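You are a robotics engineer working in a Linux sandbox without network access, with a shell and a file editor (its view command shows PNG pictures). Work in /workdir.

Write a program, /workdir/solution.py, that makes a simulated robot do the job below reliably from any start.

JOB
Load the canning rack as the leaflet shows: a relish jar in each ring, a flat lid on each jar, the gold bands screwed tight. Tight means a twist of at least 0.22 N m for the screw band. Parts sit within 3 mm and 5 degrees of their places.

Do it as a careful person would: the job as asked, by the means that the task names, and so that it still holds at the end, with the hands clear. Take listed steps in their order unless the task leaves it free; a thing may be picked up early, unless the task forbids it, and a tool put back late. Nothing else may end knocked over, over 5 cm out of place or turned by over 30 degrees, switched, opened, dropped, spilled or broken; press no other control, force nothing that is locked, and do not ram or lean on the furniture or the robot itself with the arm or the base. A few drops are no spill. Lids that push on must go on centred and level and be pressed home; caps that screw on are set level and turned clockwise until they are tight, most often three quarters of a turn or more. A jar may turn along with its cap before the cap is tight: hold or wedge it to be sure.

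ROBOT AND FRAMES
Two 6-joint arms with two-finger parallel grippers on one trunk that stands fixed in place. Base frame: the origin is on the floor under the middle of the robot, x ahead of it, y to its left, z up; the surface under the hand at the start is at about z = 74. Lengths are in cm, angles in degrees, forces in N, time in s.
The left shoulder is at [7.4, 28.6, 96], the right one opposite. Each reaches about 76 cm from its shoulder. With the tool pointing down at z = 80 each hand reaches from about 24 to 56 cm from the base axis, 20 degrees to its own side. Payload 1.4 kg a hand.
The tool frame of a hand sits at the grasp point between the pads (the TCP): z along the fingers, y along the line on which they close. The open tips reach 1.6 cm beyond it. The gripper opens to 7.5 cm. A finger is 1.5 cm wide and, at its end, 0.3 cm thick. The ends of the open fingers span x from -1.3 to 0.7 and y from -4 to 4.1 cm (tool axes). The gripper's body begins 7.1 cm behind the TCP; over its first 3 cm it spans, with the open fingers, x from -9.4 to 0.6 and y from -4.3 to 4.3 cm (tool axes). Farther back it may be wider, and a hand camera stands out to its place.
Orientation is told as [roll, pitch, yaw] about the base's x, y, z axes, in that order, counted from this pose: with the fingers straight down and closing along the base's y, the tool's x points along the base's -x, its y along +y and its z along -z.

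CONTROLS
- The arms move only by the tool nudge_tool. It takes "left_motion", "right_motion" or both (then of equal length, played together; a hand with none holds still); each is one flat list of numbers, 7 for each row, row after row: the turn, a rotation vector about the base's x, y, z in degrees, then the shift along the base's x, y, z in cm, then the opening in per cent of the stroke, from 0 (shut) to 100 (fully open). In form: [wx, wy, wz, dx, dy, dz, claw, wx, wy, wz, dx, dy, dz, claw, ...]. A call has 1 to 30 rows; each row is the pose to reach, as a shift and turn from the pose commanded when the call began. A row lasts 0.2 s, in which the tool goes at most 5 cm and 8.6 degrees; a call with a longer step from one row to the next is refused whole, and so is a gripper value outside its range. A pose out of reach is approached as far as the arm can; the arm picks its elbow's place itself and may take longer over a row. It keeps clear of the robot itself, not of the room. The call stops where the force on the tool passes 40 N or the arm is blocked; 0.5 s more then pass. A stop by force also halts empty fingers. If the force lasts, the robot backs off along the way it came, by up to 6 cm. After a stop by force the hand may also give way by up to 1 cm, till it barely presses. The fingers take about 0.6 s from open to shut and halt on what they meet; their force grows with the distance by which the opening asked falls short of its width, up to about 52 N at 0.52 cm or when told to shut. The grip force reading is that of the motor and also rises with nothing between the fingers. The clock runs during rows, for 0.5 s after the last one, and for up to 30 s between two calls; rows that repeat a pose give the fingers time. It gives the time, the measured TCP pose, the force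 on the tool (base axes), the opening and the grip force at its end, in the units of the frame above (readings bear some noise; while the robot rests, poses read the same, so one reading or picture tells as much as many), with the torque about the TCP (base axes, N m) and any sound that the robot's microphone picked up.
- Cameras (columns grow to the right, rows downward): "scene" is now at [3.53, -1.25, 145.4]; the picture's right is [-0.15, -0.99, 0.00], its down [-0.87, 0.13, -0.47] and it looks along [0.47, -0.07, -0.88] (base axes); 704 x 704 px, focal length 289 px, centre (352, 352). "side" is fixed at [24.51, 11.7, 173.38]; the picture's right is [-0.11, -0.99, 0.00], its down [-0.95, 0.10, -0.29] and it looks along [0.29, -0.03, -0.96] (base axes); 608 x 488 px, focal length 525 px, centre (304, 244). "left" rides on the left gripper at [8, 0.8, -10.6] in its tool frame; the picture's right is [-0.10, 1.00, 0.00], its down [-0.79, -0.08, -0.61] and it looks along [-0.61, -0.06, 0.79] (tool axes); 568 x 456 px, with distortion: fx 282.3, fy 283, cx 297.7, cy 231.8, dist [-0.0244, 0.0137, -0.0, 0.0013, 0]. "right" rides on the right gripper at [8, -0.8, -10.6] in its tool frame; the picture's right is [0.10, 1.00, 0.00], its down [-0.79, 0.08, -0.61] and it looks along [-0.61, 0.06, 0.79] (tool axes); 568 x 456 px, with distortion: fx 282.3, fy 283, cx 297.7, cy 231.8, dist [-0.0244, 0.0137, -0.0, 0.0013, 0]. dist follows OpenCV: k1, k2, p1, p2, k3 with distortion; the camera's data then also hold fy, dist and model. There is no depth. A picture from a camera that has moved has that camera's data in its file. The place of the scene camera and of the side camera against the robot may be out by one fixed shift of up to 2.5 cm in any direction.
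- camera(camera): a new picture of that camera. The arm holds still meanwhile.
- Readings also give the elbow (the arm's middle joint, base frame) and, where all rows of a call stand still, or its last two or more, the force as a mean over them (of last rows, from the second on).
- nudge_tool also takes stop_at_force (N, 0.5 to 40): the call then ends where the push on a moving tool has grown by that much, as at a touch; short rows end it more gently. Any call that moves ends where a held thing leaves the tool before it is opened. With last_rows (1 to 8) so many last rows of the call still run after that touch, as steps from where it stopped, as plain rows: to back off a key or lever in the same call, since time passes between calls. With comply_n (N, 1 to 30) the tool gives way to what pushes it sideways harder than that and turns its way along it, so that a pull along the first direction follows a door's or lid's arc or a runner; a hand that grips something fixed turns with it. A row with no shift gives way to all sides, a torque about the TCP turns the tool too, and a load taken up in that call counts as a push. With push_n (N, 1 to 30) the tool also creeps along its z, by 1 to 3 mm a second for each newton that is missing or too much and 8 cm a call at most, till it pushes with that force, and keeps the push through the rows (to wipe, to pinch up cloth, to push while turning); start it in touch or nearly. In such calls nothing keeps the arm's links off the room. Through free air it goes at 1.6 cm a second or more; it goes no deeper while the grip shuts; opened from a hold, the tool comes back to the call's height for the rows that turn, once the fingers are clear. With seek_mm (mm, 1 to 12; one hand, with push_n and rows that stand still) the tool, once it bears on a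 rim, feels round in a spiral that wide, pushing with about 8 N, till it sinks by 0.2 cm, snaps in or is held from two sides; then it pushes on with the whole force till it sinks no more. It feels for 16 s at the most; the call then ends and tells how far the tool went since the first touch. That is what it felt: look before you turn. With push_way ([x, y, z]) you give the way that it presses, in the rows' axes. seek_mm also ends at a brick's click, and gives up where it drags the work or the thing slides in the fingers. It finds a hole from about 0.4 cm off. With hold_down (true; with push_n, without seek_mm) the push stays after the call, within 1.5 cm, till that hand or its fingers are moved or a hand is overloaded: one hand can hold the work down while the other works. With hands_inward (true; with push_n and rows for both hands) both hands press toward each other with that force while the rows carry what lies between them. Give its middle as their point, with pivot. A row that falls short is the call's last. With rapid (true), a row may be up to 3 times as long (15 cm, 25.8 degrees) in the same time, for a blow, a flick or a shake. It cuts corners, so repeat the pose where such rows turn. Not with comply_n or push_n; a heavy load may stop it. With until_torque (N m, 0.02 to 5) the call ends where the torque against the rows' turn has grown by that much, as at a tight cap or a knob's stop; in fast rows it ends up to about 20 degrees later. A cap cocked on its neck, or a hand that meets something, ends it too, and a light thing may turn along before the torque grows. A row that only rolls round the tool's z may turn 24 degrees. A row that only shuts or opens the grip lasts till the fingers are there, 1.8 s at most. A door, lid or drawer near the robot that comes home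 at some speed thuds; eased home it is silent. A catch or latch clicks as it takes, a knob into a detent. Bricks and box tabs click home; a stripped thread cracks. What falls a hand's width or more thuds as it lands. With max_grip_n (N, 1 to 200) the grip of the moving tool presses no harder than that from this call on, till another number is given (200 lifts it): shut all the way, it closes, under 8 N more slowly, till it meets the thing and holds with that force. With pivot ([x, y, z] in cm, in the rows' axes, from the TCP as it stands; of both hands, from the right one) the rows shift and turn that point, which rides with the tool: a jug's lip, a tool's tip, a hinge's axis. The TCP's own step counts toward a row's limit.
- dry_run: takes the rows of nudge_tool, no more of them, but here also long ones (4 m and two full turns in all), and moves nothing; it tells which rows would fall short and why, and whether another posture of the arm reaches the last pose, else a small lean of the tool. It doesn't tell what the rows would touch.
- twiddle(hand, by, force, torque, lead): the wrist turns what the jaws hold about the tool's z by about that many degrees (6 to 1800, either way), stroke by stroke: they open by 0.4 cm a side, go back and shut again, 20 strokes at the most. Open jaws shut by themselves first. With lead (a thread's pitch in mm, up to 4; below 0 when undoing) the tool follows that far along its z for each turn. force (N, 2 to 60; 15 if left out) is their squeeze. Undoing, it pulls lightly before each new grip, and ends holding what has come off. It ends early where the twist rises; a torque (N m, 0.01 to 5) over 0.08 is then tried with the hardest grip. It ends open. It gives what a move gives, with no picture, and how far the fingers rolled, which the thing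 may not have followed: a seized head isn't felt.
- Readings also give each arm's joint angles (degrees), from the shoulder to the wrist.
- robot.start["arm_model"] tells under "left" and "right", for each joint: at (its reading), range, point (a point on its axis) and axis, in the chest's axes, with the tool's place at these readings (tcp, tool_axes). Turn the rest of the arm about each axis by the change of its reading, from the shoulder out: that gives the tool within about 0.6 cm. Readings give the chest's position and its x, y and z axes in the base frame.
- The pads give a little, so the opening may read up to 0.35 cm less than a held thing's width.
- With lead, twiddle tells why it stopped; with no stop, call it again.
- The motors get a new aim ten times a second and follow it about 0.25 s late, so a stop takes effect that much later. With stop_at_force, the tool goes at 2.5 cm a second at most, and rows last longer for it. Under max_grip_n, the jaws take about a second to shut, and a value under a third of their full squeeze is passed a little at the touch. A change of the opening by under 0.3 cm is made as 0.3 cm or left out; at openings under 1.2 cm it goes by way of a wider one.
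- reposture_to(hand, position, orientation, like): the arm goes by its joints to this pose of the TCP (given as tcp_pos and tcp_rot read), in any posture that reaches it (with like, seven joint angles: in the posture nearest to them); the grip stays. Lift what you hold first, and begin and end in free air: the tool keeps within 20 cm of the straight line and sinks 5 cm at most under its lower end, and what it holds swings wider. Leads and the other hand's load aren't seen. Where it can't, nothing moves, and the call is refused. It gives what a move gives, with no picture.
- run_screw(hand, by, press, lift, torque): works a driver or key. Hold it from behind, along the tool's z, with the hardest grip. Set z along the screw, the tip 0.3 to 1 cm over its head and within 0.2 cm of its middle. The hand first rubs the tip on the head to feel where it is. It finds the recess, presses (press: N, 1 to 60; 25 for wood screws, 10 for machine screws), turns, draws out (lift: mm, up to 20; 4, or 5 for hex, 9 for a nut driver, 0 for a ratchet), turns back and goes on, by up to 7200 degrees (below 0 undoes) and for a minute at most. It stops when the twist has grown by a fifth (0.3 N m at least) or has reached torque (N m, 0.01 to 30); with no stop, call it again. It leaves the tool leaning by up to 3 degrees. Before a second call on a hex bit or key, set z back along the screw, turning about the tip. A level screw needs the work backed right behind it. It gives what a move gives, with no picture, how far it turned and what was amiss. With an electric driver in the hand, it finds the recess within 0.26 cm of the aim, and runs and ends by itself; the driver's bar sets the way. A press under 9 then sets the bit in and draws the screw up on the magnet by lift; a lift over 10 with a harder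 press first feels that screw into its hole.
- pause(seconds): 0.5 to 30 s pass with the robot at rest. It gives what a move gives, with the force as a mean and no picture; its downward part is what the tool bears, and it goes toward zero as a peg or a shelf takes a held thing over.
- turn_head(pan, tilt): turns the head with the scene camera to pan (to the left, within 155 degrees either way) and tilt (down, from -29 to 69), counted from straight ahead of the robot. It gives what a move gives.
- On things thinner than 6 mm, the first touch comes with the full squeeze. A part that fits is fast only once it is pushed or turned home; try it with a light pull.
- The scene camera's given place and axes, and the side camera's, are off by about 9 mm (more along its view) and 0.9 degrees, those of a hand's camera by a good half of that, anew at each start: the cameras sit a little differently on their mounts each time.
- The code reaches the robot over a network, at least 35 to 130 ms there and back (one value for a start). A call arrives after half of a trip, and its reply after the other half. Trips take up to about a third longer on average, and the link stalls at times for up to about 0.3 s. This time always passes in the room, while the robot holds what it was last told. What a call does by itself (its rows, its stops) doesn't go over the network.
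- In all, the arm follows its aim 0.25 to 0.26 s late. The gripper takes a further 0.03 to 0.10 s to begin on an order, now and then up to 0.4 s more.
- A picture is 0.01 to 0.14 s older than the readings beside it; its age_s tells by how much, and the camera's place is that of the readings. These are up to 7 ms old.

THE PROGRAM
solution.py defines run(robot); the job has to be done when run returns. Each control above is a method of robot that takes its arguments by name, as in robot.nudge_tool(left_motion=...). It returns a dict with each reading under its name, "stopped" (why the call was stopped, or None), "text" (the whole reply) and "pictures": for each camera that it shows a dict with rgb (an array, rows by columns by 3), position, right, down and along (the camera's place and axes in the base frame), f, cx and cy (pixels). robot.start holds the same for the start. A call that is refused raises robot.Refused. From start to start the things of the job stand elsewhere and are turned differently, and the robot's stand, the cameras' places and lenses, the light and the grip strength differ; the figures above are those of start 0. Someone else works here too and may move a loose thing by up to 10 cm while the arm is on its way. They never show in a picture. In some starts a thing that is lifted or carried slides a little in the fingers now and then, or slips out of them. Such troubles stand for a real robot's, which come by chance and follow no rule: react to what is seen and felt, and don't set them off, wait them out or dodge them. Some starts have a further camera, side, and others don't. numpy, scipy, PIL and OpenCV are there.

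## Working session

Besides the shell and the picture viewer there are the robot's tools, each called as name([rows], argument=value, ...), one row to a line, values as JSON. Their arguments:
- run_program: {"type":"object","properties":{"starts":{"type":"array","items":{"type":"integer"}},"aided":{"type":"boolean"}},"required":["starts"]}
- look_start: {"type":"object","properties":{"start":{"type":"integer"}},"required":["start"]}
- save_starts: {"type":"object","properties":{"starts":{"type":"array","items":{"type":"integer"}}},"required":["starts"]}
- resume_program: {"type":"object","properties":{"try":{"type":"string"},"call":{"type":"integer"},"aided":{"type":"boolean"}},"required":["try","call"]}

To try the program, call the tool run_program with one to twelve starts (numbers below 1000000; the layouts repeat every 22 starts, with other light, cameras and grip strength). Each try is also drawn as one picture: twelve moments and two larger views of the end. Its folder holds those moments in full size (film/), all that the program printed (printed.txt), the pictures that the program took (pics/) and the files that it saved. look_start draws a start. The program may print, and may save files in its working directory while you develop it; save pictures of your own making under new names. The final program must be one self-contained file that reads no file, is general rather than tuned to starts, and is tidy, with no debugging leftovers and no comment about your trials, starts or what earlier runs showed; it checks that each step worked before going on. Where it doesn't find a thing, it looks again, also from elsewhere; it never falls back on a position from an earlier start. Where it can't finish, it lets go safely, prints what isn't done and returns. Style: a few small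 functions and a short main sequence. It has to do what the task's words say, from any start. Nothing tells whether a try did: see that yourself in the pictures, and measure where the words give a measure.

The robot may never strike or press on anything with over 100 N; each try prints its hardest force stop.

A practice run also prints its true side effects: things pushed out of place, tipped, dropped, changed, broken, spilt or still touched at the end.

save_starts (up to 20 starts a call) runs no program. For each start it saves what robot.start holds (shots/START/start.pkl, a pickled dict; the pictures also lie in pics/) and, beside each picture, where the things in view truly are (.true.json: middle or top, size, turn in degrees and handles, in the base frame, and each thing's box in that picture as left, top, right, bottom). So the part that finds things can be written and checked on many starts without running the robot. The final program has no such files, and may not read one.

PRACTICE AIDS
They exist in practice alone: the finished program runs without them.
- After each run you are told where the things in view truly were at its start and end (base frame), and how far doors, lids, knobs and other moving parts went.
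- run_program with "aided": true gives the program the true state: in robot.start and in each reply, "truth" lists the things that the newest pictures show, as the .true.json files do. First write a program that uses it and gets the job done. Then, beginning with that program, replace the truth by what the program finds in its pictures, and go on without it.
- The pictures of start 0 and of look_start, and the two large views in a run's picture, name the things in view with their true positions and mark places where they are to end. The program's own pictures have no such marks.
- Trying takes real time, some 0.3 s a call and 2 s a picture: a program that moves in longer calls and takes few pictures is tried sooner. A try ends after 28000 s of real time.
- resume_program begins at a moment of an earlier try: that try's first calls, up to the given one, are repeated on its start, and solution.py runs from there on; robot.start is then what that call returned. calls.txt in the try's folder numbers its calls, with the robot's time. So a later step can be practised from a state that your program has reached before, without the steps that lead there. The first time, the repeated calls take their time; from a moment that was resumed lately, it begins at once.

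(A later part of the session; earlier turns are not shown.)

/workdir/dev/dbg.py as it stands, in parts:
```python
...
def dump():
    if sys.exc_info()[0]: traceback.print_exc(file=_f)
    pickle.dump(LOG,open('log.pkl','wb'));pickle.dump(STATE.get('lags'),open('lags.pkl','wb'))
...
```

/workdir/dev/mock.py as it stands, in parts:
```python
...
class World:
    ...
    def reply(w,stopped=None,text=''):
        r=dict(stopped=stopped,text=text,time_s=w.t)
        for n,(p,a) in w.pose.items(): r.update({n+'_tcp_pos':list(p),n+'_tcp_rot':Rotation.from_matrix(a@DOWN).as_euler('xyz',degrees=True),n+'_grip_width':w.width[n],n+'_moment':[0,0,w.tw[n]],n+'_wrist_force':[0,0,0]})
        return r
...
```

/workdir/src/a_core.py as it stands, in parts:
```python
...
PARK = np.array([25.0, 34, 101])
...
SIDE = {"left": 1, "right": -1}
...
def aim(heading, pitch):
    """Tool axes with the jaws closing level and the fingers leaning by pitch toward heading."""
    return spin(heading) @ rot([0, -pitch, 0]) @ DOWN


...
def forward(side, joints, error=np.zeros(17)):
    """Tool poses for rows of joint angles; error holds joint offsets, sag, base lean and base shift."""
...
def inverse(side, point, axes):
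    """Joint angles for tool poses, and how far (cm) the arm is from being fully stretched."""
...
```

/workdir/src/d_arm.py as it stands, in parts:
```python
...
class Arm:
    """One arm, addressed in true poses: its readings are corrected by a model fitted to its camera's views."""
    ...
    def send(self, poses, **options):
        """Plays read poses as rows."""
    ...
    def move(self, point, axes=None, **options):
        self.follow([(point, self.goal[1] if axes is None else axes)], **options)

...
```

```bash
cd /workdir; cat src/d_arm.py src/e_bench.py src/f_plan.py
```

```text
# ---------------------------------------------------------------- the arms

class Trouble(Exception):
    """A step did not go as planned."""


def chain(corners, gap):
    """Points at most gap apart along a polyline."""
    corners = np.array(corners, float)
    return np.vstack([np.linspace(a, b, int(np.linalg.norm(b - a) / gap) + 1, endpoint=False)
                      for a, b in zip(corners, corners[1:])] + [corners[-1:]])


@functools.lru_cache
def hand_balls(claw):
    """Balls (x, y, z, radius) in the tool's frame that outline the hand."""
    x, z = chain([(0.7, -6.6), (0.65, 1.5), (-0.4, 1.5), (-1.5, 0), (-3, -2), (-4.3, -3.3), (-8.6, -5), (-8.6, -6.6)], 1).T
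    inner = np.full_like(x, claw * 0.0375)
    fingers = [np.c_[x, side * y, z, 0 * x] for side in (1, -1) for y in (inner, inner + np.interp(z, [-6, 1.5], [2, 0.3]))]
    body = chain([(x, y, -7.8, 0.7) for x, y in ((-0.1, 3.6), (-8.7, 3.6), (-8.7, -3.6), (-0.1, -3.6), (-0.1, 3.6))], 1.5)
    wrist = chain([(-4.4, 0, -10.5, 3), (-4.4, 0, -16.6, 4), (-4.4, 0, -24, 4)], 3)
    return np.vstack([*fingers, body, wrist, chain([(-1.5, 0, -12.2, 0.9), (7, 0, -11.8, 0.9)], 1.5), [(8.8, 0, -11.7, 1.9)]])


class Arm:
    """One arm, addressed in true poses: its readings are corrected by a model fitted to its camera's views."""

    def __init__(self, robot, name):
        self.robot, self.name, self.side = robot, name, SIDE[name]
        self.shoulder = np.array([6.0, 30 * self.side, 96])
        self.error, self.mount = np.zeros(17), np.array(MOUNT[name][0])
        self.claw, self.load, self.sightings = 100, None, []
        self.take(robot.start)
        self.sent, self.goal, self.trim = self.read, self.pose, np.zeros(6)

    def take(self, reply):
        axes = Rotation.from_euler("xyz", reply[self.name + "_tcp_rot"], degrees=True).as_matrix() @ DOWN
        self.read = np.array(reply[self.name + "_tcp_pos"]), axes
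        self.width = reply[self.name + "_grip_width"]
        self.twist = reply[self.name + "_moment"][2]
        self.reply = reply

    @property
    def pose(self):
        return self.to_true(*self.read)

    def bearing(self, point):
        return np.degrees(np.arctan2(point[..., 1] - self.shoulder[1], point[..., 0] - self.shoulder[0]))

    def to_true(self, point, axes):
        joints, _ = inverse(self.side, point, axes)
        (plain,), (plain_axes,) = forward(self.side, joints)
        (true,), (true_axes,) = forward(self.side, joints, self.error)
        return true + point - plain, true_axes @ plain_axes.T @ axes

    def to_read(self, point, axes):
        read, read_axes = point, axes
        for _ in range(4):
            true, true_axes = self.to_true(read, read_axes)
            read, read_axes = read + point - true, axes @ true_axes.T @ read_axes
        return read, read_axes

    def pressing(self, point, axes, force):
        """The pose to command so that the soft joints hold the tool at this pose and press it down with force."""
        joints, _ = inverse(self.side, point, axes)
        points, turned = forward(self.side, joints + np.vstack([np.zeros(6), np.eye(6) * 0.01]))
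        torques = force * (points[0, 2] - points[1:, 2]) / 100 / np.radians(0.01)
        (bent,), (bent_axes,) = forward(self.side, joints + np.degrees(torques / STIFFNESS))
        return point + bent - points[0], bent_axes @ turned[0].T @ axes

    def look(self):
        view = View(self.robot.camera(camera=self.name)["pictures"][self.name])
        axes = view.axes @ rot(MOUNT[self.name][1]).T
        view.read = view.point - axes @ MOUNT[self.name][0], axes
        return self.locate(view)

    def locate(self, view):
        view.tool = point, axes = self.to_true(*view.read)
        view.point = point + axes @ self.mount
        view.axes = axes @ rot(self.error[14:]) @ rot(MOUNT[self.name][1])
        return view

    def find_mount(self, views):
        """Places the camera on the hand from where the open fingertips appear."""
        view = self.locate(views[0])
        rays = view.rays(finger_apexes(np.max([v.rgb[..., 0] for v in views], axis=0))) @ view.tool[1]
        rays /= np.linalg.norm(rays[:, ::2], axis=1, keepdims=True)
        self.mount = APEX * [1, 0, 1] - rays.mean(0) * 2 * APEX[1] / (rays[1, 1] - rays[0, 1])

    def send(self, poses, **options):
        """Plays read poses as rows."""
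        for first in range(0, len(poses), 30):
            point, axes = self.sent
            rows = [[*rotvec(a @ axes.T), *(p - point), self.claw] for p, a in poses[first:first + 30]]
            self.take(self.robot.nudge_tool(**{self.name + "_motion": np.ravel(rows).tolist()}, **options))
            self.sent = poses[first + len(rows) - 1]
            short = "out of reach" in self.reply["text"] and np.linalg.norm(self.read[0] - self.sent[0]) > 2.5
            if self.reply["stopped"] or short:
                self.sent, self.goal, self.trim = self.read, self.pose, np.zeros(6)
                raise Trouble(f"the {self.name} arm stopped: {self.reply['stopped'] or 'out of reach'}")

    def follow(self, path, speed=10, rest=1, press=0):
        """An eased move through true poses at about speed cm/s."""
        self.goal = path[-1]
        press -= JAR_WEIGHT if self.load and self.load[0] == "jar" else 0
        path = [self.to_read(*pose) for pose in path]
        path = [self.sent] + [self.pressing(p + self.trim[:3], rot(self.trim[3:]) @ a, press) for p, a in path]
        points, turns = np.array([p for p, _ in path]), Rotation.from_matrix([a for _, a in path])
        times = np.maximum(np.linalg.norm(np.diff(points, axis=0), axis=1) / speed, (turns[1:] * turns[:-1].inv()).magnitude() / 0.68)
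        times = np.r_[0, np.cumsum(times + 1e-4)]
        steps = np.minimum(np.arange(1, 400) / 3, 1)
        count = np.searchsorted([np.minimum(steps[:n], steps[:n][::-1]).sum() for n in range(400)], times[-1] / 0.2)
        shares = np.cumsum(np.minimum(steps[:count], steps[:count][::-1]))
        moments = np.r_[shares / shares[-1], [1] * rest] * times[-1]
        rows = np.array([np.interp(moments, times, column) for column in points.T]).T
        turns = Slerp(times, turns)(moments).as_matrix()
        outward = (rows - self.shoulder) / np.linalg.norm(rows - self.shoulder, axis=1, keepdims=True)
        self.send(list(zip(rows + outward * np.minimum(inverse(self.side, rows, turns)[1] - 0.25, 0)[:, None], turns)))

    def move(self, point, axes=None, **options):
        self.follow([(point, self.goal[1] if axes is None else axes)], **options)

    def rise(self, height, **options):
        self.move(self.goal[0] + UP * height, **options)

    def relax(self):
        """Stops pushing toward a goal that the hand has not reached."""
        self.trim = np.zeros(6)
        self.move(*self.pose)

    def hop(self):
        """Goes up in one step, which also frees a hand that has come too near the robot's ledge."""
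        self.send([(self.sent[0] + UP * 4, self.sent[1])] * 3)
        self.goal = self.pose

    def jaws(self, claw, force=200):
        self.claw = claw
        self.send([self.sent] * (2 if claw else 5), max_grip_n=force)

    def settle(self, within=0.06):
        """Takes out what friction and load leave between the goal and the readings."""
        target, target_axes = self.to_read(*self.goal)
        for _ in range(4):
            miss = np.r_[target - self.read[0], rotvec(target_axes @ self.read[1].T)]
            if np.linalg.norm(miss[:3]) < within and np.linalg.norm(miss[3:]) < 10 * within:
                break
            if np.linalg.norm(self.trim[:3] + miss[:3]) > 3:
                raise Trouble(f"something holds the {self.name} hand back")
            self.trim += 0.8 * miss
            self.send([(self.sent[0] + 0.8 * miss[:3], rot(0.8 * miss[3:]) @ self.sent[1])] * 2)

    def reaches(self, points, axes):
        """How many cm the arm has to spare at these poses, also from the robot's ledge and the other, parked, hand."""
        joints, _ = inverse(self.side, points, axes)
        plain, plain_axes = forward(self.side, joints)
        true, true_axes = forward(self.side, joints, self.error)
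        points, axes, balls = points + plain - true, plain_axes @ true_axes.transpose(0, 2, 1) @ axes, hand_balls(90)
        joints, slack = inverse(self.side, points, axes)
        ledge = ((points[:, None] + balls[:, :3] @ axes.transpose(0, 2, 1))[..., ::2] - LEDGE).max(2) - balls[:, 3]
        other = span(points - 10 * axes[..., 2], PARK * [1, -self.side, 1]) - 17
        return np.min([slack - 0.3, (LIMITS - abs(joints[:, 2:])).min(1) / 4, 1.5 * ledge.min(1), other], axis=0)


def calibrate(arms, centre):
    """Fits the errors of the arms to their sightings of the rack; returns its centre, its turn and each misfit."""
    def misfits(values):
        rows = []
        for arm, error in zip(arms, values[3:].reshape(-1, 17) * ERROR_SCALE):
            reads, read_axes, places, frames = map(np.array, zip(*arm.sightings))
            points, axes = forward(arm.side, inverse(arm.side, reads, read_axes)[0], error)
            racks = axes @ rot(error[14:]) @ rot(MOUNT[arm.name][1]) @ frames.transpose(0, 2, 1)
            middles = points + axes @ arm.mount - np.einsum("nij,nj->ni", racks, places)
            turns = rotvec(spin(-values[2]) @ racks)
            rows.append(np.c_[(middles - [*values[:2], PLATE]) / 0.08, turns / 0.2])
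        return np.vstack(rows)

    _, axes, _, frame = arms[0].sightings[0]
    start = np.r_[centre[:2], heading_of(axes @ rot(MOUNT[arms[0].name][1]) @ frame.T), np.zeros(17 * len(arms))]
    values = least_squares(lambda v: np.r_[misfits(v).ravel(), v[3:]], start, loss="soft_l1", f_scale=2).x
    for arm, error in zip(arms, values[3:].reshape(-1, 17) * ERROR_SCALE):
        arm.error = error
        arm.goal = arm.to_true(*arm.sent)
    return np.array([*values[:2], PLATE]), values[2], np.linalg.norm(misfits(values), axis=1)


# ---------------------------------------------------------------- what stands where

def depth_in_hull(points):
    """For each cell of the table, how far it lies inside the hull of the points; below zero outside."""
    hull = np.zeros(CELLS.shape[:2], np.uint8)
    cv2.fillConvexPoly(hull, cv2.convexHull(np.round(points - CELLS[0, 0])[:, 1::-1].astype(np.int32)), 1)
    return distance_transform_edt(hull) - distance_transform_edt(hull == 0)


class Bench:
    """The rack, how far each ring has got (0 empty to 4 tight), the loose parts and the room for the hands."""

    def __init__(self, view, centre, yaw=0.0):
        self.centre, self.yaw, self.home = centre, yaw, (centre, yaw)
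        self.held, self.focus = [0, 0, 0, 0], None
        self.loose = {kind: [] for kind in KINDS}
        self.pegs, self.ghosts, self.seen = [], [], list(centre + circle(12) * 9)
        self.wood, self.paper, self.standing = read_table(view, centre)
        self.map_room()

    def ring(self, index):
        return self.centre + spin(self.yaw + 90 * index) @ RING

    def handle(self, end):
        return self.centre + spin(self.yaw + end) @ [11.25, 0, 0]

    def moved(self, centre, yaw):
        other = copy.copy(self)
        other.centre, other.yaw = centre, yaw
        return other

    def about(self):
        return sum(self.loose.values(), self.pegs)

    def wanted(self, kind):
        return sum(stage <= KINDS.index(kind) for stage in self.held)

    def sight(self, view):
        """Takes the rack's pose from a hand's picture, if that shows enough of the plate."""
        seen = sight_rack(view, self.centre, self.yaw)
        if seen:
            frame = view.axes @ seen[1].T
            self.centre, self.yaw = view.point - frame @ seen[0], heading_of(frame)
        return seen

    def map_room(self):
        """For each cell, how much free table lies round it, and how much room a hand has above it."""
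        self.seen += self.about()
        wood, robot = list(CELLS[self.wood]), [(x, y, 0) for x in (0, 32) for y in (42, -42)]
        self.table = np.minimum(depth_in_hull(self.seen + wood), distance_transform_edt(~self.paper) - 20 * self.paper)
        self.room = np.minimum(np.maximum(depth_in_hull(wood + robot) - 1.2, 5.3 + depth_in_hull(self.seen + robot)),
                               distance_transform_edt(~self.standing))

    def posts(self, skip=None):
        """Upright cylinders (x, y, radius, top) around all that stands about, but for the part at skip."""
        parts = [(*foot[:2], SIZE[kind][0], foot[2] + SIZE[kind][1]) for kind in KINDS for foot in self.loose[kind]]
        parts += [(*self.ring(i)[:2], 2.95, PLATE + 7.7 + 0.15 * stage) for i, stage in enumerate(self.held) if stage]
        parts = [part for part in parts if skip is None or np.hypot(*(skip[:2] - part[:2])) > 2]
        handles = [self.handle(end) + spin(self.yaw) @ (0, y, 0) for end in (0, 180) for y in (-1.8, -0.6, 0.6, 1.8)]
        return np.array(parts + [(*self.centre[:2], 11, PLATE + 0.2)]
                        + [(*self.ring(i)[:2], 3.5, PLATE + 2.9) for i in range(4)]
                        + [(*point[:2], 0.7, PLATE + 4.5) for point in handles]
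                        + [(*peg[:2], *size) for peg in self.pegs + self.loose["lid"] if peg[2] > PEG - 1
                           for size in ((5, TABLE + 1.3), (1.5, PEG))])

    def gaps(self, points, axes, balls, skip=None):
        """For each pose and ball: its distance beside and above each post, and its distance to the room's bounds."""
        centres = points[:, None] + balls[:, :3] @ np.swapaxes(axes, -1, -2)
        x, y, radius, top = self.posts(skip).T
        beside = np.hypot(centres[..., :1] - x, centres[..., 1:2] - y) - radius
        room = map_coordinates(self.room, np.moveaxis(centres - CELLS[0, 0], -1, 0)[:2], order=1)
        return beside, centres[..., 2:] - top, np.minimum(room, np.where(balls[:, 3], centres[..., 2] - TABLE, 9))

    def clearance(self, points, axes, claw, skip=None):
        """How far the hand stays from everything at each pose."""
        balls = hand_balls(claw)
        beside, above, room = self.gaps(points, axes, balls, skip)
        gap = np.where((beside > 0) & (above > 0), np.hypot(beside, above), np.maximum(beside, above)).min(-1)
        return (np.minimum(gap, room) - balls[:, 3]).min(1)

    def nearest_free(self, arm, point, axes):
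        """The place nearest to point, on its level, that the hand can take with these axes."""
        points = grid(point, 36, 1.5)
        points = points[arm.reaches(points, np.broadcast_to(axes, (len(points), 3, 3))) > 1.5]
        for place in points[np.argsort(np.linalg.norm(points - point, axis=1))]:
            if self.clearance(place[None], axes, 100)[0] > 1.2:
                return place
        raise Trouble("no room for the hand")


def travel(arm, bench, point, axes, **options):
    """Takes the hand to a pose: up, across no higher than needed to clear everything, and down."""
    start, start_axes = arm.goal
    headings = [arm.bearing(p) + wrap(heading_of(a @ DOWN) - arm.bearing(p)) for p, a in (arm.goal, (point, axes))]
    shares = np.linspace(0, 1, int(max(np.linalg.norm(point - start) / 1.5, abs(headings[1] - headings[0]) / 8)) + 2)
    leans = Rotation.from_matrix([spin(-headings[0]) @ start_axes, spin(-headings[1]) @ axes])
    turns = spin(np.interp(shares, [0, 1], headings)) @ Slerp([0, 1], leans)(shares).as_matrix()
    points = start + np.outer(shares, point - start)
    balls = hand_balls(arm.claw or 80)
    if arm.load:
        kind, foot, plan = arm.load
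        balls = np.vstack([balls, np.c_[foot + circle(12) * SIZE[kind][0] @ aim(0, plan.pitch), np.zeros(12)]])
    beside, above, _ = bench.gaps(points, turns, balls)
    ledge = (points[:, None] + balls[:, :3] @ turns.transpose(0, 2, 1))[..., ::2] - LEDGE
    beside, above = np.dstack([beside, ledge[..., 0]]), np.dstack([above, ledge[..., 1]])
    lifts = np.where(beside < balls[:, 3:] + 1.5, balls[:, 3:] + 2.2 - above, 0).max((1, 2))
    apart = np.maximum(abs(np.subtract.outer(*[np.arange(len(shares))] * 2)) - 1, 0)
    points[:, 2] = np.maximum(points[:, 2], np.where(lifts > 0, points[:, 2] + lifts - 1.5 * apart, 0).max(1))
    arm.trim = np.zeros(6)
    arm.follow([*zip(points, turns), (point, axes)], **{"speed": 10 if arm.load else 18, **options})


# ---------------------------------------------------------------- choosing grips

Grip = collections.namedtuple("Grip", "pad height claw force width")
Plan = collections.namedtuple("Plan", "cost arm grip pitch heading")
BODY = Grip((-0.2, 0, 0.7), 4.7, 100, 200, 5.82)
NECK = Grip((-0.2, 0, 1.3), 7.15, 96, 200, 5.3)
LID = Grip((0.25, 0, 1.25), 0.15, 84, 16, 5.05)
RIM = Grip((0.1, 0, 1.0), 0.1, 94, 16, 5.25)
BAND = Grip((0.2, 0, 1.1), 0.8, 94, 36, 5.7)
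HOLD = Grip((-0.3, 0, 1.45), 4.7, 94, 28, 5.82)
TURN = Grip((-0.2, 0, 1.3), 1.0, 92, 200, 5.7)
HANDLE = Grip((-0.6, 0, -0.2), 4.3, 45, 200, 0.3)
GRIPS = {"jar": (BODY, NECK), "lid": (LID,), "band": (BAND,)}
SEAT = {"jar": 0, "lid": 7.65, "band": 6.7}
PITCHES = np.array([0, 4, 8, 14, 20, 25, 30, 35, 40, 45, 49, 53, 58, 63, 68, 72, 75])
SWINGS = np.arange(-100, 101, 10)
FACING_PITCHES = ((54, 51), (58, 46), (58, 54), (63, 40))
STAND_OFF, TWEAK = 4.5, 6


def hand_at(foot, grip, axes):
    return foot + UP * grip.height - axes @ grip.pad


def hidden(camera, foot):
    """Whether the robot's ledge hides a part from a camera."""
    share = (LEDGE[0] - camera[..., 0]) / np.maximum(foot[0] - 2.5 - camera[..., 0], 0.1)
    return (share > 0) & (camera[..., 2] + share * (foot[2] - camera[..., 2]) < LEDGE[1])


def efforts(arm, bench, foot, grip, headings, pitch, drop=0):
    """For each heading, how awkward it is to hold a part there; infinite where the hand cannot."""
    axes = aim(headings, pitch)
    points = hand_at(foot, grip, axes)
    before = points - axes[..., 2] * STAND_OFF
    spare = np.min([arm.reaches(stop, axes) for stop in (points, before, points + UP * drop)], axis=0)
    gap = np.zeros(len(points))
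    if spare.max() > 0:
        gap[spare > 0] = bench.clearance(points[spare > 0], axes[spare > 0], grip.claw, foot)
    cost = 0.012 * abs(wrap(headings - arm.bearing(foot))) + 0.05 * abs(pitch - 20) + 2 * hidden(before + axes @ arm.mount, foot)
    return np.where(gap > 0.3, cost + 5 * np.maximum(1.5 - gap, 0) + 0.7 * np.maximum(2.5 - spare, 0), np.inf)


def ways_to_hold(arms, bench, foot, grips):
    """The easiest heading for each arm, grip and pitch that can hold a part at foot."""
    plans = {}
    for arm, grip, pitch in itertools.product(arms, grips, PITCHES):
        costs = efforts(arm, bench, foot, grip, arm.bearing(foot) + SWINGS, pitch) + 4 * (grip is NECK)
        if np.isfinite(costs.min()):
            plans[arm, grip, pitch] = Plan(costs.min(), arm, grip, pitch, arm.bearing(foot) + SWINGS[np.argmin(costs)])
    return plans


def stroke(arm, bench, foot, pitch):
    """The headings, clockwise, of the longest stroke by which this arm can turn about the top of a jar."""
    headings = arm.bearing(foot) + np.arange(90, -91, -5)
    costs = efforts(arm, bench, foot, BAND, headings, pitch)
    runs = [[heading for heading, _ in run] for good, run in
            itertools.groupby(zip(headings, costs), lambda pair: np.isfinite(pair[1])) if good]
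    return max(runs, key=len, default=[])


def hover(kind, pitch):
    """How high a part is held over its place for the camera to see both."""
    return 5 if kind == "jar" else np.interp(pitch, [0, 20, 35], [11, 7, 5])


def ways_to_seat(arms, bench, kind, ring):
    """For each arm and pitch, how to bring a part to a ring; lids and bands come at the start of a stroke."""
    foot, grip, plans = bench.ring(ring) + UP * SEAT[kind], GRIPS[kind][0], {}
    for arm, pitch in itertools.product(arms, PITCHES[PITCHES <= 45]):
        headings = arm.bearing(foot) + SWINGS if kind == "jar" else np.array(stroke(arm, bench, foot, pitch))
        if len(headings) > 6:
            costs = efforts(arm, bench, foot, grip, headings, pitch, hover(kind, pitch))
            costs += 0 if kind == "jar" else 500 / (headings - headings[-1] + 1)
            if np.isfinite(costs.min()):
                plans[arm, grip, pitch] = Plan(costs.min(), arm, grip, pitch, headings[np.argmin(costs)])
    return plans


def cheapest(plans):
    return min(plans, key=lambda plan: plan.cost, default=Plan(np.inf, *[None] * 4))


def easiest_pair(picks, seats):
    """The cost, pick and seating of the easiest way that keeps one grip for both."""
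    pairs = [(picks[key].cost + seats[key].cost, picks[key], seats[key]) for key in picks if key in seats]
    return min(pairs, key=lambda pair: pair[0], default=(np.inf, cheapest(picks.values()), None))


def next_move(arms, bench, kind):
    """A loose part, how to pick it up and the ring it is for, hardest ring first."""
    picks = [ways_to_hold(arms, bench, foot, GRIPS[kind]) for foot in bench.loose[kind]]
    seats = {ring: ways_to_seat(arms, bench, kind, ring) for ring in range(4) if bench.held[ring] == KINDS.index(kind)}
    for ring in sorted(seats, key=lambda ring: -cheapest(seats[ring].values()).cost):
        pairs = [easiest_pair(plans, seats[ring]) for plans in picks]
        index = np.argmin([pair[0] for pair in pairs])
        if pairs[index][2]:
            return index, pairs[index][1], ring
    index = np.argmin([cheapest(plans.values()).cost for plans in picks])
    if not picks[index]:
        raise Trouble(f"no hand can get at a {kind}")
    return index, cheapest(picks[index].values()), ring


def plan_for(arm, bench, kind, foot, ring):
    """How this arm picks a part up and seats it; no seating if the part has to be brought nearer first."""
    picks = ways_to_hold([arm], bench, foot, GRIPS[kind])
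    if not picks:
        raise Trouble(f"the {arm.name} hand cannot get at the {kind}")
    return easiest_pair(picks, ways_to_seat([arm], bench, kind, ring))[1:]


def free_spot(bench, kind, pick):
    """A clear place on the table, within easy reach, where the hand can set down what it holds, and its heading."""
    spots = CELLS[::3, ::3][bench.table[::3, ::3] > 6]
    posts = bench.posts()
    spots = spots[(span(spots[:, None], posts[:, :3]) - posts[:, 2]).min(1) > SIZE[kind][0] + 1.5]
    spots = spots[span(spots, pick.arm.goal[0]) < 30]
    ways = []
    for spot in spots:
        headings = pick.arm.bearing(spot) + SWINGS[5:-5]
        costs = efforts(pick.arm, bench, spot, pick.grip, headings, pick.pitch)
        away = abs(span(spot, pick.arm.shoulder) - 52) + 0.3 * span(spot, pick.arm.goal[0])
        ways.append((costs.min() + 0.3 * away, spot, headings[np.argmin(costs)]))
    cost, spot, heading = min(ways, key=lambda way: way[0], default=(np.inf, None, None))
    if np.isinf(cost):
        raise Trouble(f"no free place for the {kind}")
    return spot, heading


def way_to_tighten(arms, bench, ring):
    """How one hand can hold a jar while the other, facing it, turns the band: a plan for each."""
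    foot, ways = bench.ring(ring), []
    for (holder, turner), (low, high) in itertools.product((arms, arms[::-1]), FACING_PITCHES):
        headings = -90 * holder.side + np.arange(-72, 73, 6)
        costs = efforts(holder, bench, foot, HOLD, headings, low) + np.max(
            [efforts(turner, bench, foot + UP * SEAT["band"], TURN, headings + 180 + turn, high) for turn in (TWEAK, -TWEAK)], 0)
        best = np.argmin(costs)
        ways.append((Plan(costs[best], holder, HOLD, low, headings[best]), Plan(0, turner, TURN, high, headings[best] + 180)))
    return min(ways, key=lambda way: way[0].cost)


def place_to_tighten(arms, bench, ring):
    """The nearest pose of the rack at which both hands get at this ring with ease."""
    spots = CELLS[::2, ::2][(bench.table[::2, ::2] > 11) | (span(CELLS[::2, ::2], bench.centre) < 1.5)]
    spots = [spot + UP * (PLATE - TABLE) for spot in spots if all(span(spot, part) > 16.5 for part in bench.about())]
    moves = itertools.product(spots, range(-165, 181, 15))
    for spot, turn in sorted(moves, key=lambda move: span(move[0], bench.centre) + 0.1 * abs(move[1])):
        moved = bench.moved(spot, bench.yaw + turn)
        near, far = sorted(span(moved.ring(ring), arm.shoulder) for arm in arms)
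        if near + far < 117 and far < 68 and way_to_tighten(arms, moved, ring)[0].cost < 8:
            return spot, moved.yaw
    raise Trouble("no place where both hands reach the jar")


def route_to(bench, centre, yaw):
    """The bench at each step of sliding the rack to a pose, round what stands about."""
    turn = wrap(yaw - bench.yaw)
    shares = np.linspace(0, 1, int(max(span(centre, bench.centre) / 2, abs(turn) / 8)) + 2)
    points = bench.centre + np.outer(shares, centre - bench.centre) * [1, 1, 0]
    for part in bench.about() * 8:
        points[1:-1] += (points[1:-1] - part) * [1, 1, 0] * np.maximum(17 / span(points[1:-1], part) - 1, 0)[:, None]
    return [bench.moved(point, bench.yaw + share * turn) for point, share in zip(points, shares)]


def way_to_slide(arms, route):
    """The grip on a handle that takes the rack farthest along a route: its plan, the handle and the stretch done."""
    ways = []
    for arm, end, facing, pitch in itertools.product(arms, (0, 180), (90, 270), (0, 10, 20, 33)):
        costs = [efforts(arm, stop, stop.handle(end), HANDLE, np.array([stop.yaw + end + facing]), pitch)[0] for stop in route]
        steps = np.argmax(np.r_[np.isinf(costs), True])
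        if steps > 1:
            ways.append((Plan(max(costs[:steps]) - 10 * steps, arm, HANDLE, pitch, route[0].yaw + end + facing), end, route[:steps]))
    if not ways:
        raise Trouble("no hand can slide the rack")
    return min(ways, key=lambda way: way[0].cost)
```

```bash
cd /workdir; cat dev/dbg.py; cat dev/resume.py dev/build.sh dev/sum.sh dev/ov.py dev/data.py
```

```text
import pickle, traceback, sys, time
np.set_printoptions(precision=2,suppress=True,linewidth=200)
_f=open('out.txt','w');LOG=[];TRUTH=[];CLOCK=[0,0];KNOWN={};STATE={}
NAMES={'jar':'relish jar','lid':'flat lid','band':'screw band','rack':'canning rack'}
def log(*a): _print(f'{CLOCK[1]}',*a,file=_f,flush=True)
_print=print
class Spy:
    def __init__(s,robot): s.r=robot;s.start=robot.start;s.Refused=robot.Refused
    def __getattr__(s,n):
        def call(**k):
            r=getattr(s.r,n)(**k);CLOCK[1]+=1
            if 'time_s' in r: CLOCK[0]=r['time_s']
            if 'truth' in r and r['truth']: TRUTH[:]=r['truth']
            extra=[l for l in r['text'].split('\n') if l and not l.startswith(('left_','right_','time_s','chest','head','stops so far')) and 'joints allow' not in l and not('leant on' in l and STATE.update(leant=STATE.get('leant',0)+1)or STATE.get('leant',0)>4 and 'leant on' in l)]
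            if n=='nudge_tool' and (r['stopped'] or extra): log('   !!',r['stopped'],*extra)
            return r
        return call
def keep(view,tag,**kw):
    d={k:v for k,v in view.__dict__.items() if k not in('marks','rgb','logs','edges')};d['rgb']=cv2.imencode('.png',view.rgb.astype(np.uint8))[1].tobytes()
    view.index=len(LOG);LOG.append(dict(tag=tag,view=d,truth=list(TRUTH),call=CLOCK[1],fits=[],**kw))
def dump():
    if sys.exc_info()[0]: traceback.print_exc(file=_f)
    pickle.dump(LOG,open('log.pkl','wb'));pickle.dump(STATE.get('lags'),open('lags.pkl','wb'))
def true_of(kind,p,T=None):
    T=[t for t in (TRUTH if T is None else T) if t['name']==NAMES[kind]]
    if not T: return None
    t=dict(min(T,key=lambda t:np.linalg.norm(np.array(t['centre'])-UP*SIZE[kind][1]/2-p)));t['foot']=np.array(t['centre'])-UP*({'jar':3.9,'lid':.15,'band':.7,'rack':1.8}[kind]);return t
def ps(p): return f'{p.arm.name[0]}{"N" if p.grip is NECK else ""} p{p.pitch} h{p.heading:.0f} c{p.cost:.1f}' if p else None
def stack(ring):
    b=STATE['bench'];r=true_of('rack',UP);o=''
    if not r: return 'no rack'
    y=b.yaw+wrap(r['yaw']-b.yaw,90);c=r['foot']+spin(y+90*ring)@RING;base=c
    for k in KINDS:
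        t=true_of(k,c+UP*SEAT[k])
        if t and span(t['foot'],c)<4: o+=f" {k} {t['foot']-base*[1,1,0]-UP*(PLATE+SEAT[k])} y{t['yaw']:.0f} t{t['tilt']}";base=t['foot'] if k=='jar' else base
    return o+f" rack {r['foot'][:2]} {r['yaw']:.0f}"
def hook(name,before=None,after=None,cls=None):
    f=getattr(cls,name) if cls else globals()[name]
    def g(*a,**k):
        if before: before(*a,**k)
        r=f(*a,**k)
        if after: after(r,*a,**k)
        return r
    setattr(cls,name,g) if cls else globals().__setitem__(name,g)
def caller2(): return [f.name for f in traceback.extract_stack() if f.name not in('g','caller2','_fit','<genexpr>')][-1]
def caller():
    return '/'.join([f.name for f in traceback.extract_stack() if f.name not in('g','caller','<lambda>','look','look_down','run','<listcomp>','<module>','load_next')][-1:])
hook('look',after=lambda v,a:keep(v,caller(),arm=a.name,load=a.load and a.load[:2],rack=STATE.get('bench') and (STATE['bench'].centre,STATE['bench'].yaw,list(STATE['bench'].held))),cls=Arm)
hook('look',after=lambda v,a:keep(v,'scene'),cls=Head)
def _fit(r,view,kind,guess,radius,doubt=.3):
    if hasattr(view,'index'): LOG[view.index]['fits'].append((kind,guess,radius,doubt,*r))
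    if (doubt!=.03 or radius!=.8):
        t=true_of(kind.replace('body','jar'),r[0]);caller2()!='find_load' and log(f'   fit#{view.index} {kind} moved {r[0]-guess} s{r[1]:.2f}',(f"err {r[0]-t['foot']} t{t['tilt']}" if t else ''))
hook('fit',after=_fit)
def _sight(r,b,v):
    t=true_of('rack',UP);'bench' in STATE and log(f'   sight#{v.index}',bool(r),(f"err {b.centre-t['foot']} {wrap(b.yaw-t['yaw'],180):.1f}" if t else ''))
hook('sight',after=_sight,cls=Bench)
def _note(r,v,b,c):
    o='';STATE['notes']=STATE.get('notes',0)+1
    if STATE['notes']>MAX_NOTES: raise SystemError('too many looks')
    for k in KINDS:
        for f in r[k]:
            t=true_of(k,f);o+=f' {k[0]}({f[0]:.0f},{f[1]:.0f})'+(f"{span(f,t['foot']):.1f}" if t else '?')
    log(f' note#{v.index}',o,[len(b.loose[k]) for k in KINDS])
hook('note_parts',after=_note)
hook('calibrate',after=lambda r,arms,c:log('cal',r[0],round(r[1]),r[2],*[a.mount for a in arms]))
def _prep(b,h,arms):
    STATE.update(bench=b,head=h,arms=arms);t=true_of('rack',UP);log('bench',b.centre,round(b.yaw),'head',h.error,t and (t['foot'],t['yaw']))
hook('prepare',after=_prep)
hook('next_move',after=lambda r,arms,b,k:log('NEXT',k,b.loose[k][r[0]],ps(r[1]),'ring',r[2]))
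hook('plan_for',after=lambda r,*a:log(' plan',ps(r[0]),'->',ps(r[1])))
hook('shut',after=lambda r,a,g:log(f'   shut w{a.width} trim{a.trim[:3]}'))
hook('bring_over',after=lambda r,a,b,ring,ax:(STATE.update(ring=ring),log('   over: held',a.load[1],'target-ring',r-b.ring(ring))))
hook('lower',after=lambda r,a,f,g:a.load[0]=='jar' and log('   low',stack(STATE['ring'])))
for n in('seat_jar','seat_lid','seat_band'): hook(n,after=lambda r,a,b,ring,p:log(' SEATED',stack(ring)))
hook('swing',after=lambda r,a,f,g,p,s,e,**k:s>e and log(f'   swing {s-e:.0f} miss {a.pose[0]-a.goal[0]} {rotvec(a.pose[1]@a.goal[1].T)} tw{a.twist}',stack(STATE['ring'])))
hook('tighten',before=lambda b,ring,h,t:(STATE.update(ring=ring),log('TIGHTEN',ring,ps(h),ps(t))),after=lambda r,b,ring,h,t:log(' TIGHT',stack(ring)))
hook('take_hold',after=lambda r,b,ring,p,h:log(f'   hold tw{p.arm.twist}',stack(ring)))
hook('way_to_slide',after=lambda r,arms,route:log('SLIDE',ps(r[0]),r[1],route[0].centre,round(route[0].yaw),'->',r[2][-1].centre,round(r[2][-1].yaw)))
hook('start_band',after=lambda r,a,f:log(f'   started lag{lag(a):.2f}',stack(STATE['ring'])))
hook('line_up',before=lambda a,f,g:log(f'   line_up lag{lag(a):.2f}'),after=lambda r,a,f,g:log('   lined',stack(STATE['ring'])))
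hook('centre_jar',before=lambda arms,b,ring,f:log('CENTRE',ring,stack(ring)),after=lambda r,arms,b,ring,f:log('  centred',stack(ring)))
hook('view_rack',after=lambda v,a,b:log('  rings',b.held,*[np.array([likeness(v,k,grid(b.ring(i)+UP*SEAT[k],.8,.2)).max() for k in KINDS]) for i in range(4)]))
hook('recover',after=lambda r,h,a,b:log('RECOVERED',b.held))
hook('free_spot',after=lambda r,*a:log(' SETDOWN',*r))
def _follow(r,a,path,**k):
    m=a.pose[0]-a.goal[0];STATE.setdefault('lags',[]).append((a.name,a.load and a.load[0],a.goal[0],m,a.trim.copy(),k,a.reply[a.name+'_wrist_force']))
    if np.linalg.norm(m)>1.5: log('   lag',m,a.load and a.load[0],k)
hook('follow',after=_follow,cls=Arm)
def _back(*a):
    log('TROUBLE',sys.exc_info()[1],'@',[f.name for f in traceback.extract_tb(sys.exc_info()[2]) if f.name!='g'][1:]);STATE['n']=STATE.get('n',0)+1
    if STATE['n']>MAX_TROUBLE: raise SystemError('too much trouble')
print=_back
MAX_TROUBLE=4;MAX_NOTES=50;SAVED={}
def _save(*a):
    h,arms,b=STATE['head'],STATE['arms'],STATE['bench']
    SAVED[CLOCK[1]]=pickle.dumps((h.error,[{k:v for k,v in a.__dict__.items() if k not in('robot','reply','sightings','load')} for a in arms],b.__dict__));pickle.dump(SAVED,open('states.pkl','wb'));log('STEP',b.held)
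hook('load_next',before=_save);hook('centre_jars',before=_save);hook('tighten_next',before=_save)
_run=run
def run(robot):
    t0=time.time()
    try:
        robot=Spy(robot);_run(robot)
    except Exception: traceback.print_exc(file=_f)
    finally:
        try:
            if 'head' in STATE:
                STATE['head'].look()
                for i in range(4): log('END',i,STATE['bench'].held[i],stack(i))
        finally: log('real',round(time.time()-t0));dump()
# usage: resume.py RUN:CALL [RUN:CALL ...] [extra.py ...]
import sys,pickle,base64,zlib,subprocess
S=[]
for a in sys.argv[1:]:
    if ':' in a:
        run,call=a.split(':');s=pickle.load(open(f'/workdir/runs/{run}/states.pkl','rb'));print(list(s));S.append((int(call),pickle.loads(s[int(call)])))
open('/tmp/res.py','w').write(f"""
import base64,zlib
def prepare(head,arms):
    S=pickle.loads(zlib.decompress(base64.b64decode({base64.b64encode(zlib.compress(pickle.dumps(S)))!r})))
    call,(head.error,A,B)=min(S,key=lambda s:sum(np.linalg.norm(a.read[0]-d['read'][0]) for a,d in zip(arms,s[1][1])))
    for a,d in zip(arms,A): a.__dict__.update(d)
    b=Bench.__new__(Bench);b.__dict__.update(B);CLOCK[1]=call;STATE.update(bench=b,head=head,arms=arms,call=call)
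    if 'experiment' in globals(): experiment(head,arms,b)
    return b
"""+''.join(open(f).read() for f in sys.argv[1:] if ':' not in f))
subprocess.run('sh /workdir/dev/build.sh /tmp/res.py',shell=True)
cd /workdir && cat src/*.py dev/dbg.py "$@" > solution.py && python3 -m py_compile solution.py && wc -l solution.py
# sum.sh RUNPREFIX : troubles and errors of each start
for d in /workdir/runs/$1_start*; do echo "== ${d##*/} $(grep ' real ' $d/out.txt)"; grep -a "^[0-9]* TROUBLE\|^[0-9]*    !!\|^[A-Za-z]*Error" $d/out.txt | grep -v "too much\|stops so far" | sed "s/'//g;s/work, //;s/load_next, //" | cut -c1-${2:-170}; done
from data import *
globals().update(src())
def draw(v,kind,b,half=80,k=2.4,txt='',dots=True):
    u=v.project(b+UP*(4 if kind=='jar' else .5)).astype(int);im=cv2.copyMakeBorder(v.rgb[...,::-1],half,half,half,half,0)[max(u[1],0):u[1]+2*half,max(u[0],0):u[0]+2*half]
    im=cv2.resize(np.clip(im*1.2,0,255).astype(np.uint8),None,fx=k,fy=k,interpolation=cv2.INTER_CUBIC)
    for st in OUTLINES[kind]*dots:
        for p in (astride(v,st,b[None],0)[0][0]-u+half+.5)*k: cv2.circle(im,tuple(p.astype(int)),1,(255,255,0),-1)
    cv2.putText(im,txt,(3,14),0,.5,(0,255,255),1)
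    return im
if __name__=='__main__':
    ims=[];full=False
    for a in sys.argv[1:]:
        if a=='full': full=True
        elif '_' in a: L=views(a,View)
        else:
            l=L[int(a)];v=l['view']
            if full or not l['fits']:
                im=np.clip(v.rgb[...,::-1]*1.1,0,255).astype(np.uint8);im=cv2.resize(im,None,fx=.8*568/im.shape[1],fy=.8*568/im.shape[1],interpolation=cv2.INTER_AREA);cv2.putText(im,f"{a} {l['tag']}",(3,14),0,.5,(0,255,255),1);ims.append(im)
            else:
                for f in l['fits']: ims.append(draw(v,f[0],f[4],txt=f"{a} {l['tag']} {f[5]:.2f}"))
    mont(ims,'/workdir/view/a.png',4)
import sys,pickle,glob,cv2,numpy as np
sys.path.insert(0,'/workdir/dev')
from mont import mont
from lay import truth
np.set_printoptions(precision=2,suppress=True,linewidth=200)
def src(*names):
    g={}
    exec('\n'.join(open(f).read() for f in sorted(glob.glob('/workdir/src/*.py')) if not names or f.split('/')[-1][0] in names),g)
    return g
def views(run,View):
    out=[]
    for l in pickle.load(open(f'/workdir/runs/{run}/log.pkl','rb')):
        if 'view' in l:
            v=View.__new__(View);v.__dict__.update(l['view'])
            if not isinstance(v.rgb,np.ndarray): v.rgb=cv2.imdecode(np.frombuffer(v.rgb,np.uint8),1)
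            v.rgb=v.rgb.astype(np.float32);l=dict(l,view=v);out.append(l)
    return out
```

```bash
cd /workdir; cat > dev/exp2.py <<'E'

def _run(robot):
    arms=[Arm(robot,n) for n in SIDE];R=[]
    for arm in arms: arm.move(PARK*[1,arm.side,1],aim(0,10),speed=18)
    def go(arm,qs,tag):
        p,a=forward(arm.side,np.array(qs));arm.send(list(zip(p,a)))
        R.append((arm.name,tag,np.array(qs[-1]),inverse(arm.side,*arm.read)[0],np.array(arm.reply[arm.name+'_joint angles']),arm.reply['time_s'],arm.reply[arm.name+'_wrist_force']))
    for arm,pt,h,p in((arms[0],[45,15,92],-20,20),(arms[1],[58,-5,92],30,40)):
        arm.move(np.array(pt,float),aim(h,p),speed=15,rest=3);q=inverse(arm.side,*arm.sent)[0]
        S=np.array([1,1,1,2,2,2])
        for d in np.r_[np.arange(0,2.1,.2),np.arange(2,-2.1,-.2),np.arange(-2,0.1,.2)]: go(arm,[q+S*d]*2,'ramp')
        for i in range(4): go(arm,[q]*5,'wait')
        for n in (2,5,10,20):
            for d0,d1 in((0,3),(3,0)):
                go(arm,[q+S*d for d in np.linspace(d0,d1,n+1)[1:]],f'fast{n}');go(arm,[q+S*d1]*3,'wait')
        rng=np.random.default_rng(0);c=q.copy()
        for i in range(25):
            c=q+S*rng.normal(0,.8,6);go(arm,[c]*2,'rand')
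        arm.goal=arm.pose;arm.move(PARK*[1,arm.side,1],aim(0,10),speed=18)
    pickle.dump(R,open('R.pkl','wb'))
E
sh dev/build.sh dev/exp2.py
```

```text
1524 solution.py
```

run_program(starts=[44,45,47])

```text
start 44: the program ran to its end; ended at 235 s after 182 calls; force stops 0; side effects: none; picture: runs/033_start44/film.png
truly, at the start (base frame, cm): canning rack middle [57.5, 0.4, 76.6], turned -138.0 degrees; relish jar middle [54.5, 22.4, 77.9], turned 130.0 degrees; flat lid middle [29.4, -5.8, 76.4], turned -131.0 degrees; relish jar middle [65.8, 25.9, 77.9], turned 83.0 degrees; flat lid middle [23.8, -12.3, 76.4], turned -131.0 degrees; relish jar middle [38.2, 7.5, 77.9], turned -98.0 degrees; flat lid middle [35.7, -11.3, 76.4], turned -131.0 degrees; relish jar middle [76.9, 13.0, 77.9], turned -154.0 degrees; flat lid middle [30.1, -17.8, 76.4], turned -131.0 degrees; screw band middle [48.0, -18.1, 74.7], turned 134.0 degrees; screw band middle [33.1, -27.4, 74.7], turned -138.0 degrees; screw band middle [55.4, -31.4, 74.7], turned -160.0 degrees; screw band middle [41.8, -33.6, 74.7], turned 142.0 degrees; peg board middle [29.7, -11.8, 75.1], turned -131.0 degrees; white pizza box lid flap middle [21.6, -31.4, 74.1], turned to 0.0 degrees (shut 90.0, open 0.0); white pizza box lid middle [14.1, -38.9, 74.1], turned to 0.0 degrees (shut 90.0, open 0.0)
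truly, at the end (base frame, cm): canning rack middle [57.5, 0.4, 76.6], turned -138.0 degrees; relish jar middle [54.5, 22.4, 77.9], turned 130.0 degrees; flat lid middle [29.4, -5.8, 76.4], turned -131.0 degrees; relish jar middle [65.8, 25.9, 77.9], turned 83.0 degrees; flat lid middle [23.8, -12.3, 76.4], turned -131.0 degrees; relish jar middle [38.2, 7.5, 77.9], turned -98.0 degrees; flat lid middle [35.7, -11.3, 76.4], turned -131.0 degrees; relish jar middle [76.9, 13.0, 77.9], turned -154.0 degrees; flat lid middle [30.1, -17.8, 76.4], turned -131.0 degrees; screw band middle [48.0, -18.1, 74.7], turned 134.0 degrees; screw band middle [33.1, -27.4, 74.7], turned -138.0 degrees; screw band middle [55.4, -31.4, 74.7], turned -160.0 degrees; screw band middle [41.8, -33.6, 74.7], turned 142.0 degrees; white pizza box lid flap middle [21.6, -31.4, 74.1], turned to 0.0 degrees (shut 90.0, open 0.0); white pizza box lid middle [14.1, -38.9, 74.1], turned to 0.0 degrees (shut 90.0, open 0.0); white pizza box right lid wing middle [21.4, -45.8, 74.1], turned to 0.0 degrees (shut 90.0, open 0.0)
truly, parts that move: white pizza box lid flap turns from 90 (shut) to 0 (open) degrees: 0 at the start, 0 to 0 on the way, 0 at the end; white pizza box lid turns from 90 (shut) to 0 (open) degrees: 0 at the start, 0 to 0 on the way, 0 at the end; white pizza box right lid wing turns from 90 (shut) to 0 (open) degrees: 0 at the start, 0 to 0 on the way, 0 at the end

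start 45: the program ran to its end; ended at 227 s after 182 calls; force stops 0; side effects: none; picture: runs/033_start45/film.png
truly, at the start (base frame, cm): canning rack middle [39.0, 12.0, 76.6], turned -88.0 degrees; relish jar middle [42.4, 43.0, 77.9], turned 113.0 degrees; flat lid middle [25.9, -9.6, 76.4], turned -101.0 degrees; relish jar middle [54.8, 44.2, 77.9], turned -173.0 degrees; flat lid middle [24.3, -18.0, 76.4], turned -101.0 degrees; relish jar middle [32.6, 30.0, 77.9], turned 137.0 degrees; flat lid middle [34.1, -11.1, 76.4], turned -101.0 degrees; relish jar middle [53.8, 31.5, 77.9], turned 34.0 degrees; flat lid middle [32.5, -19.6, 76.4], turned -101.0 degrees; screw band middle [43.0, -9.0, 74.7], turned -90.0 degrees; screw band middle [46.6, -17.2, 74.7], turned -85.0 degrees; screw band middle [54.9, -6.7, 74.7], turned 86.0 degrees; screw band middle [63.6, -14.1, 74.7], turned 141.0 degrees; white pizza box left lid wing middle [27.4, -42.2, 74.1], turned to 0.0 degrees (shut 90.0, open 0.0); white pizza box lid middle [37.5, -42.5, 74.1], turned to 0.0 degrees (shut 90.0, open 0.0); white pizza box left back ear middle [26.5, -53.6, 74.1], turned to 0.0 degrees (shut 90.0, open 0.0)
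truly, at the end (base frame, cm): canning rack middle [39.0, 12.0, 76.6], turned -88.0 degrees; relish jar middle [42.4, 43.0, 77.9], turned 113.0 degrees; flat lid middle [25.9, -9.6, 76.4], turned -101.0 degrees; relish jar middle [54.8, 44.2, 77.9], turned -173.0 degrees; flat lid middle [24.3, -18.0, 76.4], turned -101.0 degrees; relish jar middle [32.6, 30.0, 77.9], turned 137.0 degrees; flat lid middle [34.1, -11.1, 76.4], turned -101.0 degrees; relish jar middle [53.8, 31.5, 77.9], turned 34.0 degrees; flat lid middle [32.5, -19.6, 76.4], turned -101.0 degrees; screw band middle [43.0, -9.0, 74.7], turned -90.0 degrees; screw band middle [46.6, -17.2, 74.7], turned -85.0 degrees; screw band middle [54.9, -6.7, 74.7], turned 86.0 degrees; screw band middle [63.6, -14.1, 74.7], turned 141.0 degrees; white pizza box left lid wing middle [27.4, -42.2, 74.1], turned to 0.0 degrees (shut 90.0, open 0.0); white pizza box lid flap middle [37.5, -31.9, 74.1], turned to 0.0 degrees (shut 90.0, open 0.0); white pizza box lid middle [37.5, -42.5, 74.1], turned to 0.0 degrees (shut 90.0, open 0.0)
truly, parts that move: white pizza box left lid wing turns from 90 (shut) to 0 (open) degrees: 0 at the start, 0 to 0 on the way, 0 at the end; white pizza box lid turns from 90 (shut) to 0 (open) degrees: 0 at the start, 0 to 0 on the way, 0 at the end; white pizza box left back ear turns from 90 (shut) to 0 (open) degrees: 0 at the start, 0 to 0 on the way, 0 at the end; white pizza box lid flap turns from 90 (shut) to 0 (open) degrees: 0 at the start, 0 to 0 on the way, 0 at the end

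start 47: the program ran to its end; ended at 221 s after 182 calls; force stops 0; side effects: none; picture: runs/033_start47/film.png
truly, at the start (base frame, cm): canning rack middle [32.4, 41.0, 76.6], turned -90.0 degrees; relish jar middle [29.5, 59.5, 77.9], turned 49.0 degrees; flat lid middle [19.7, 22.0, 76.4], turned -92.0 degrees; relish jar middle [50.5, 56.9, 77.9], turned 121.0 degrees; flat lid middle [19.4, 13.4, 76.4], turned -92.0 degrees; relish jar middle [21.5, 41.7, 77.8], turned -102.0 degrees; flat lid middle [28.1, 21.7, 76.4], turned -92.0 degrees; relish jar middle [53.2, 70.2, 77.9], turned -21.0 degrees; flat lid middle [27.8, 13.1, 76.4], turned -92.0 degrees; screw band middle [38.6, 21.1, 74.7], turned 173.0 degrees; screw band middle [39.1, 10.4, 74.7], turned 54.0 degrees; screw band middle [49.8, 36.0, 74.7], turned -140.0 degrees; screw band middle [49.5, 8.1, 74.7], turned -143.0 degrees; white pizza box lid flap middle [32.5, -1.9, 74.1], turned to 0.0 degrees (shut 90.0, open 0.0); peg board middle [23.7, 17.5, 75.1], turned -92.0 degrees; white pizza box left lid wing middle [22.4, -12.2, 74.1], turned to 0.0 degrees (shut 90.0, open 0.0)
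truly, at the end (base frame, cm): canning rack middle [32.4, 41.0, 76.6], turned -90.0 degrees; relish jar middle [29.5, 59.5, 77.9], turned 49.0 degrees; flat lid middle [19.7, 22.0, 76.4], turned -92.0 degrees; relish jar middle [50.5, 56.9, 77.9], turned 121.0 degrees; flat lid middle [19.4, 13.4, 76.4], turned -92.0 degrees; relish jar middle [21.5, 41.7, 77.8], turned -102.0 degrees; flat lid middle [28.1, 21.7, 76.4], turned -92.0 degrees; relish jar middle [53.2, 70.2, 77.9], turned -21.0 degrees; flat lid middle [27.8, 13.1, 76.4], turned -92.0 degrees; screw band middle [38.6, 21.1, 74.7], turned 173.0 degrees; screw band middle [39.1, 10.4, 74.7], turned 54.0 degrees; screw band middle [49.8, 36.0, 74.7], turned -140.0 degrees; screw band middle [49.5, 8.1, 74.7], turned -143.0 degrees; white pizza box left side middle [21.4, -35.2, 74.1], turned to 0.0 degrees (shut 90.0, open 0.0); white pizza box middle [32.5, -35.2, 74.1], turned 0.0 degrees; white pizza box left back ear middle [21.5, -23.6, 74.1], turned to 0.0 degrees (shut 90.0, open 0.0)
truly, parts that move: white pizza box lid flap turns from 90 (shut) to 0 (open) degrees: 0 at the start, 0 to 0 on the way, 0 at the end; white pizza box left lid wing turns from 90 (shut) to 0 (open) degrees: 0 at the start, 0 to 0 on the way, 0 at the end; white pizza box left side turns from 90 (shut) to 0 (open) degrees: 0 at the start, 0 to 0 on the way, 0 at the end; white pizza box left back ear turns from 90 (shut) to 0 (open) degrees: 0 at the start, 0 to 0 on the way, 0 at the end; white pizza box right lid wing turns from 90 (shut) to 0 (open) degrees: 0 at the start, 0 to 0 on the way, 0 at the end; white pizza box right back ear turns from 90 (shut) to 0 (open) degrees: 0 at the start, 0 to 0 on the way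, 0 at the end; white pizza box lid turns from 90 (shut) to 0 (open) degrees: 0 at the start, 0 to 0 on the way, 0 at the end
```

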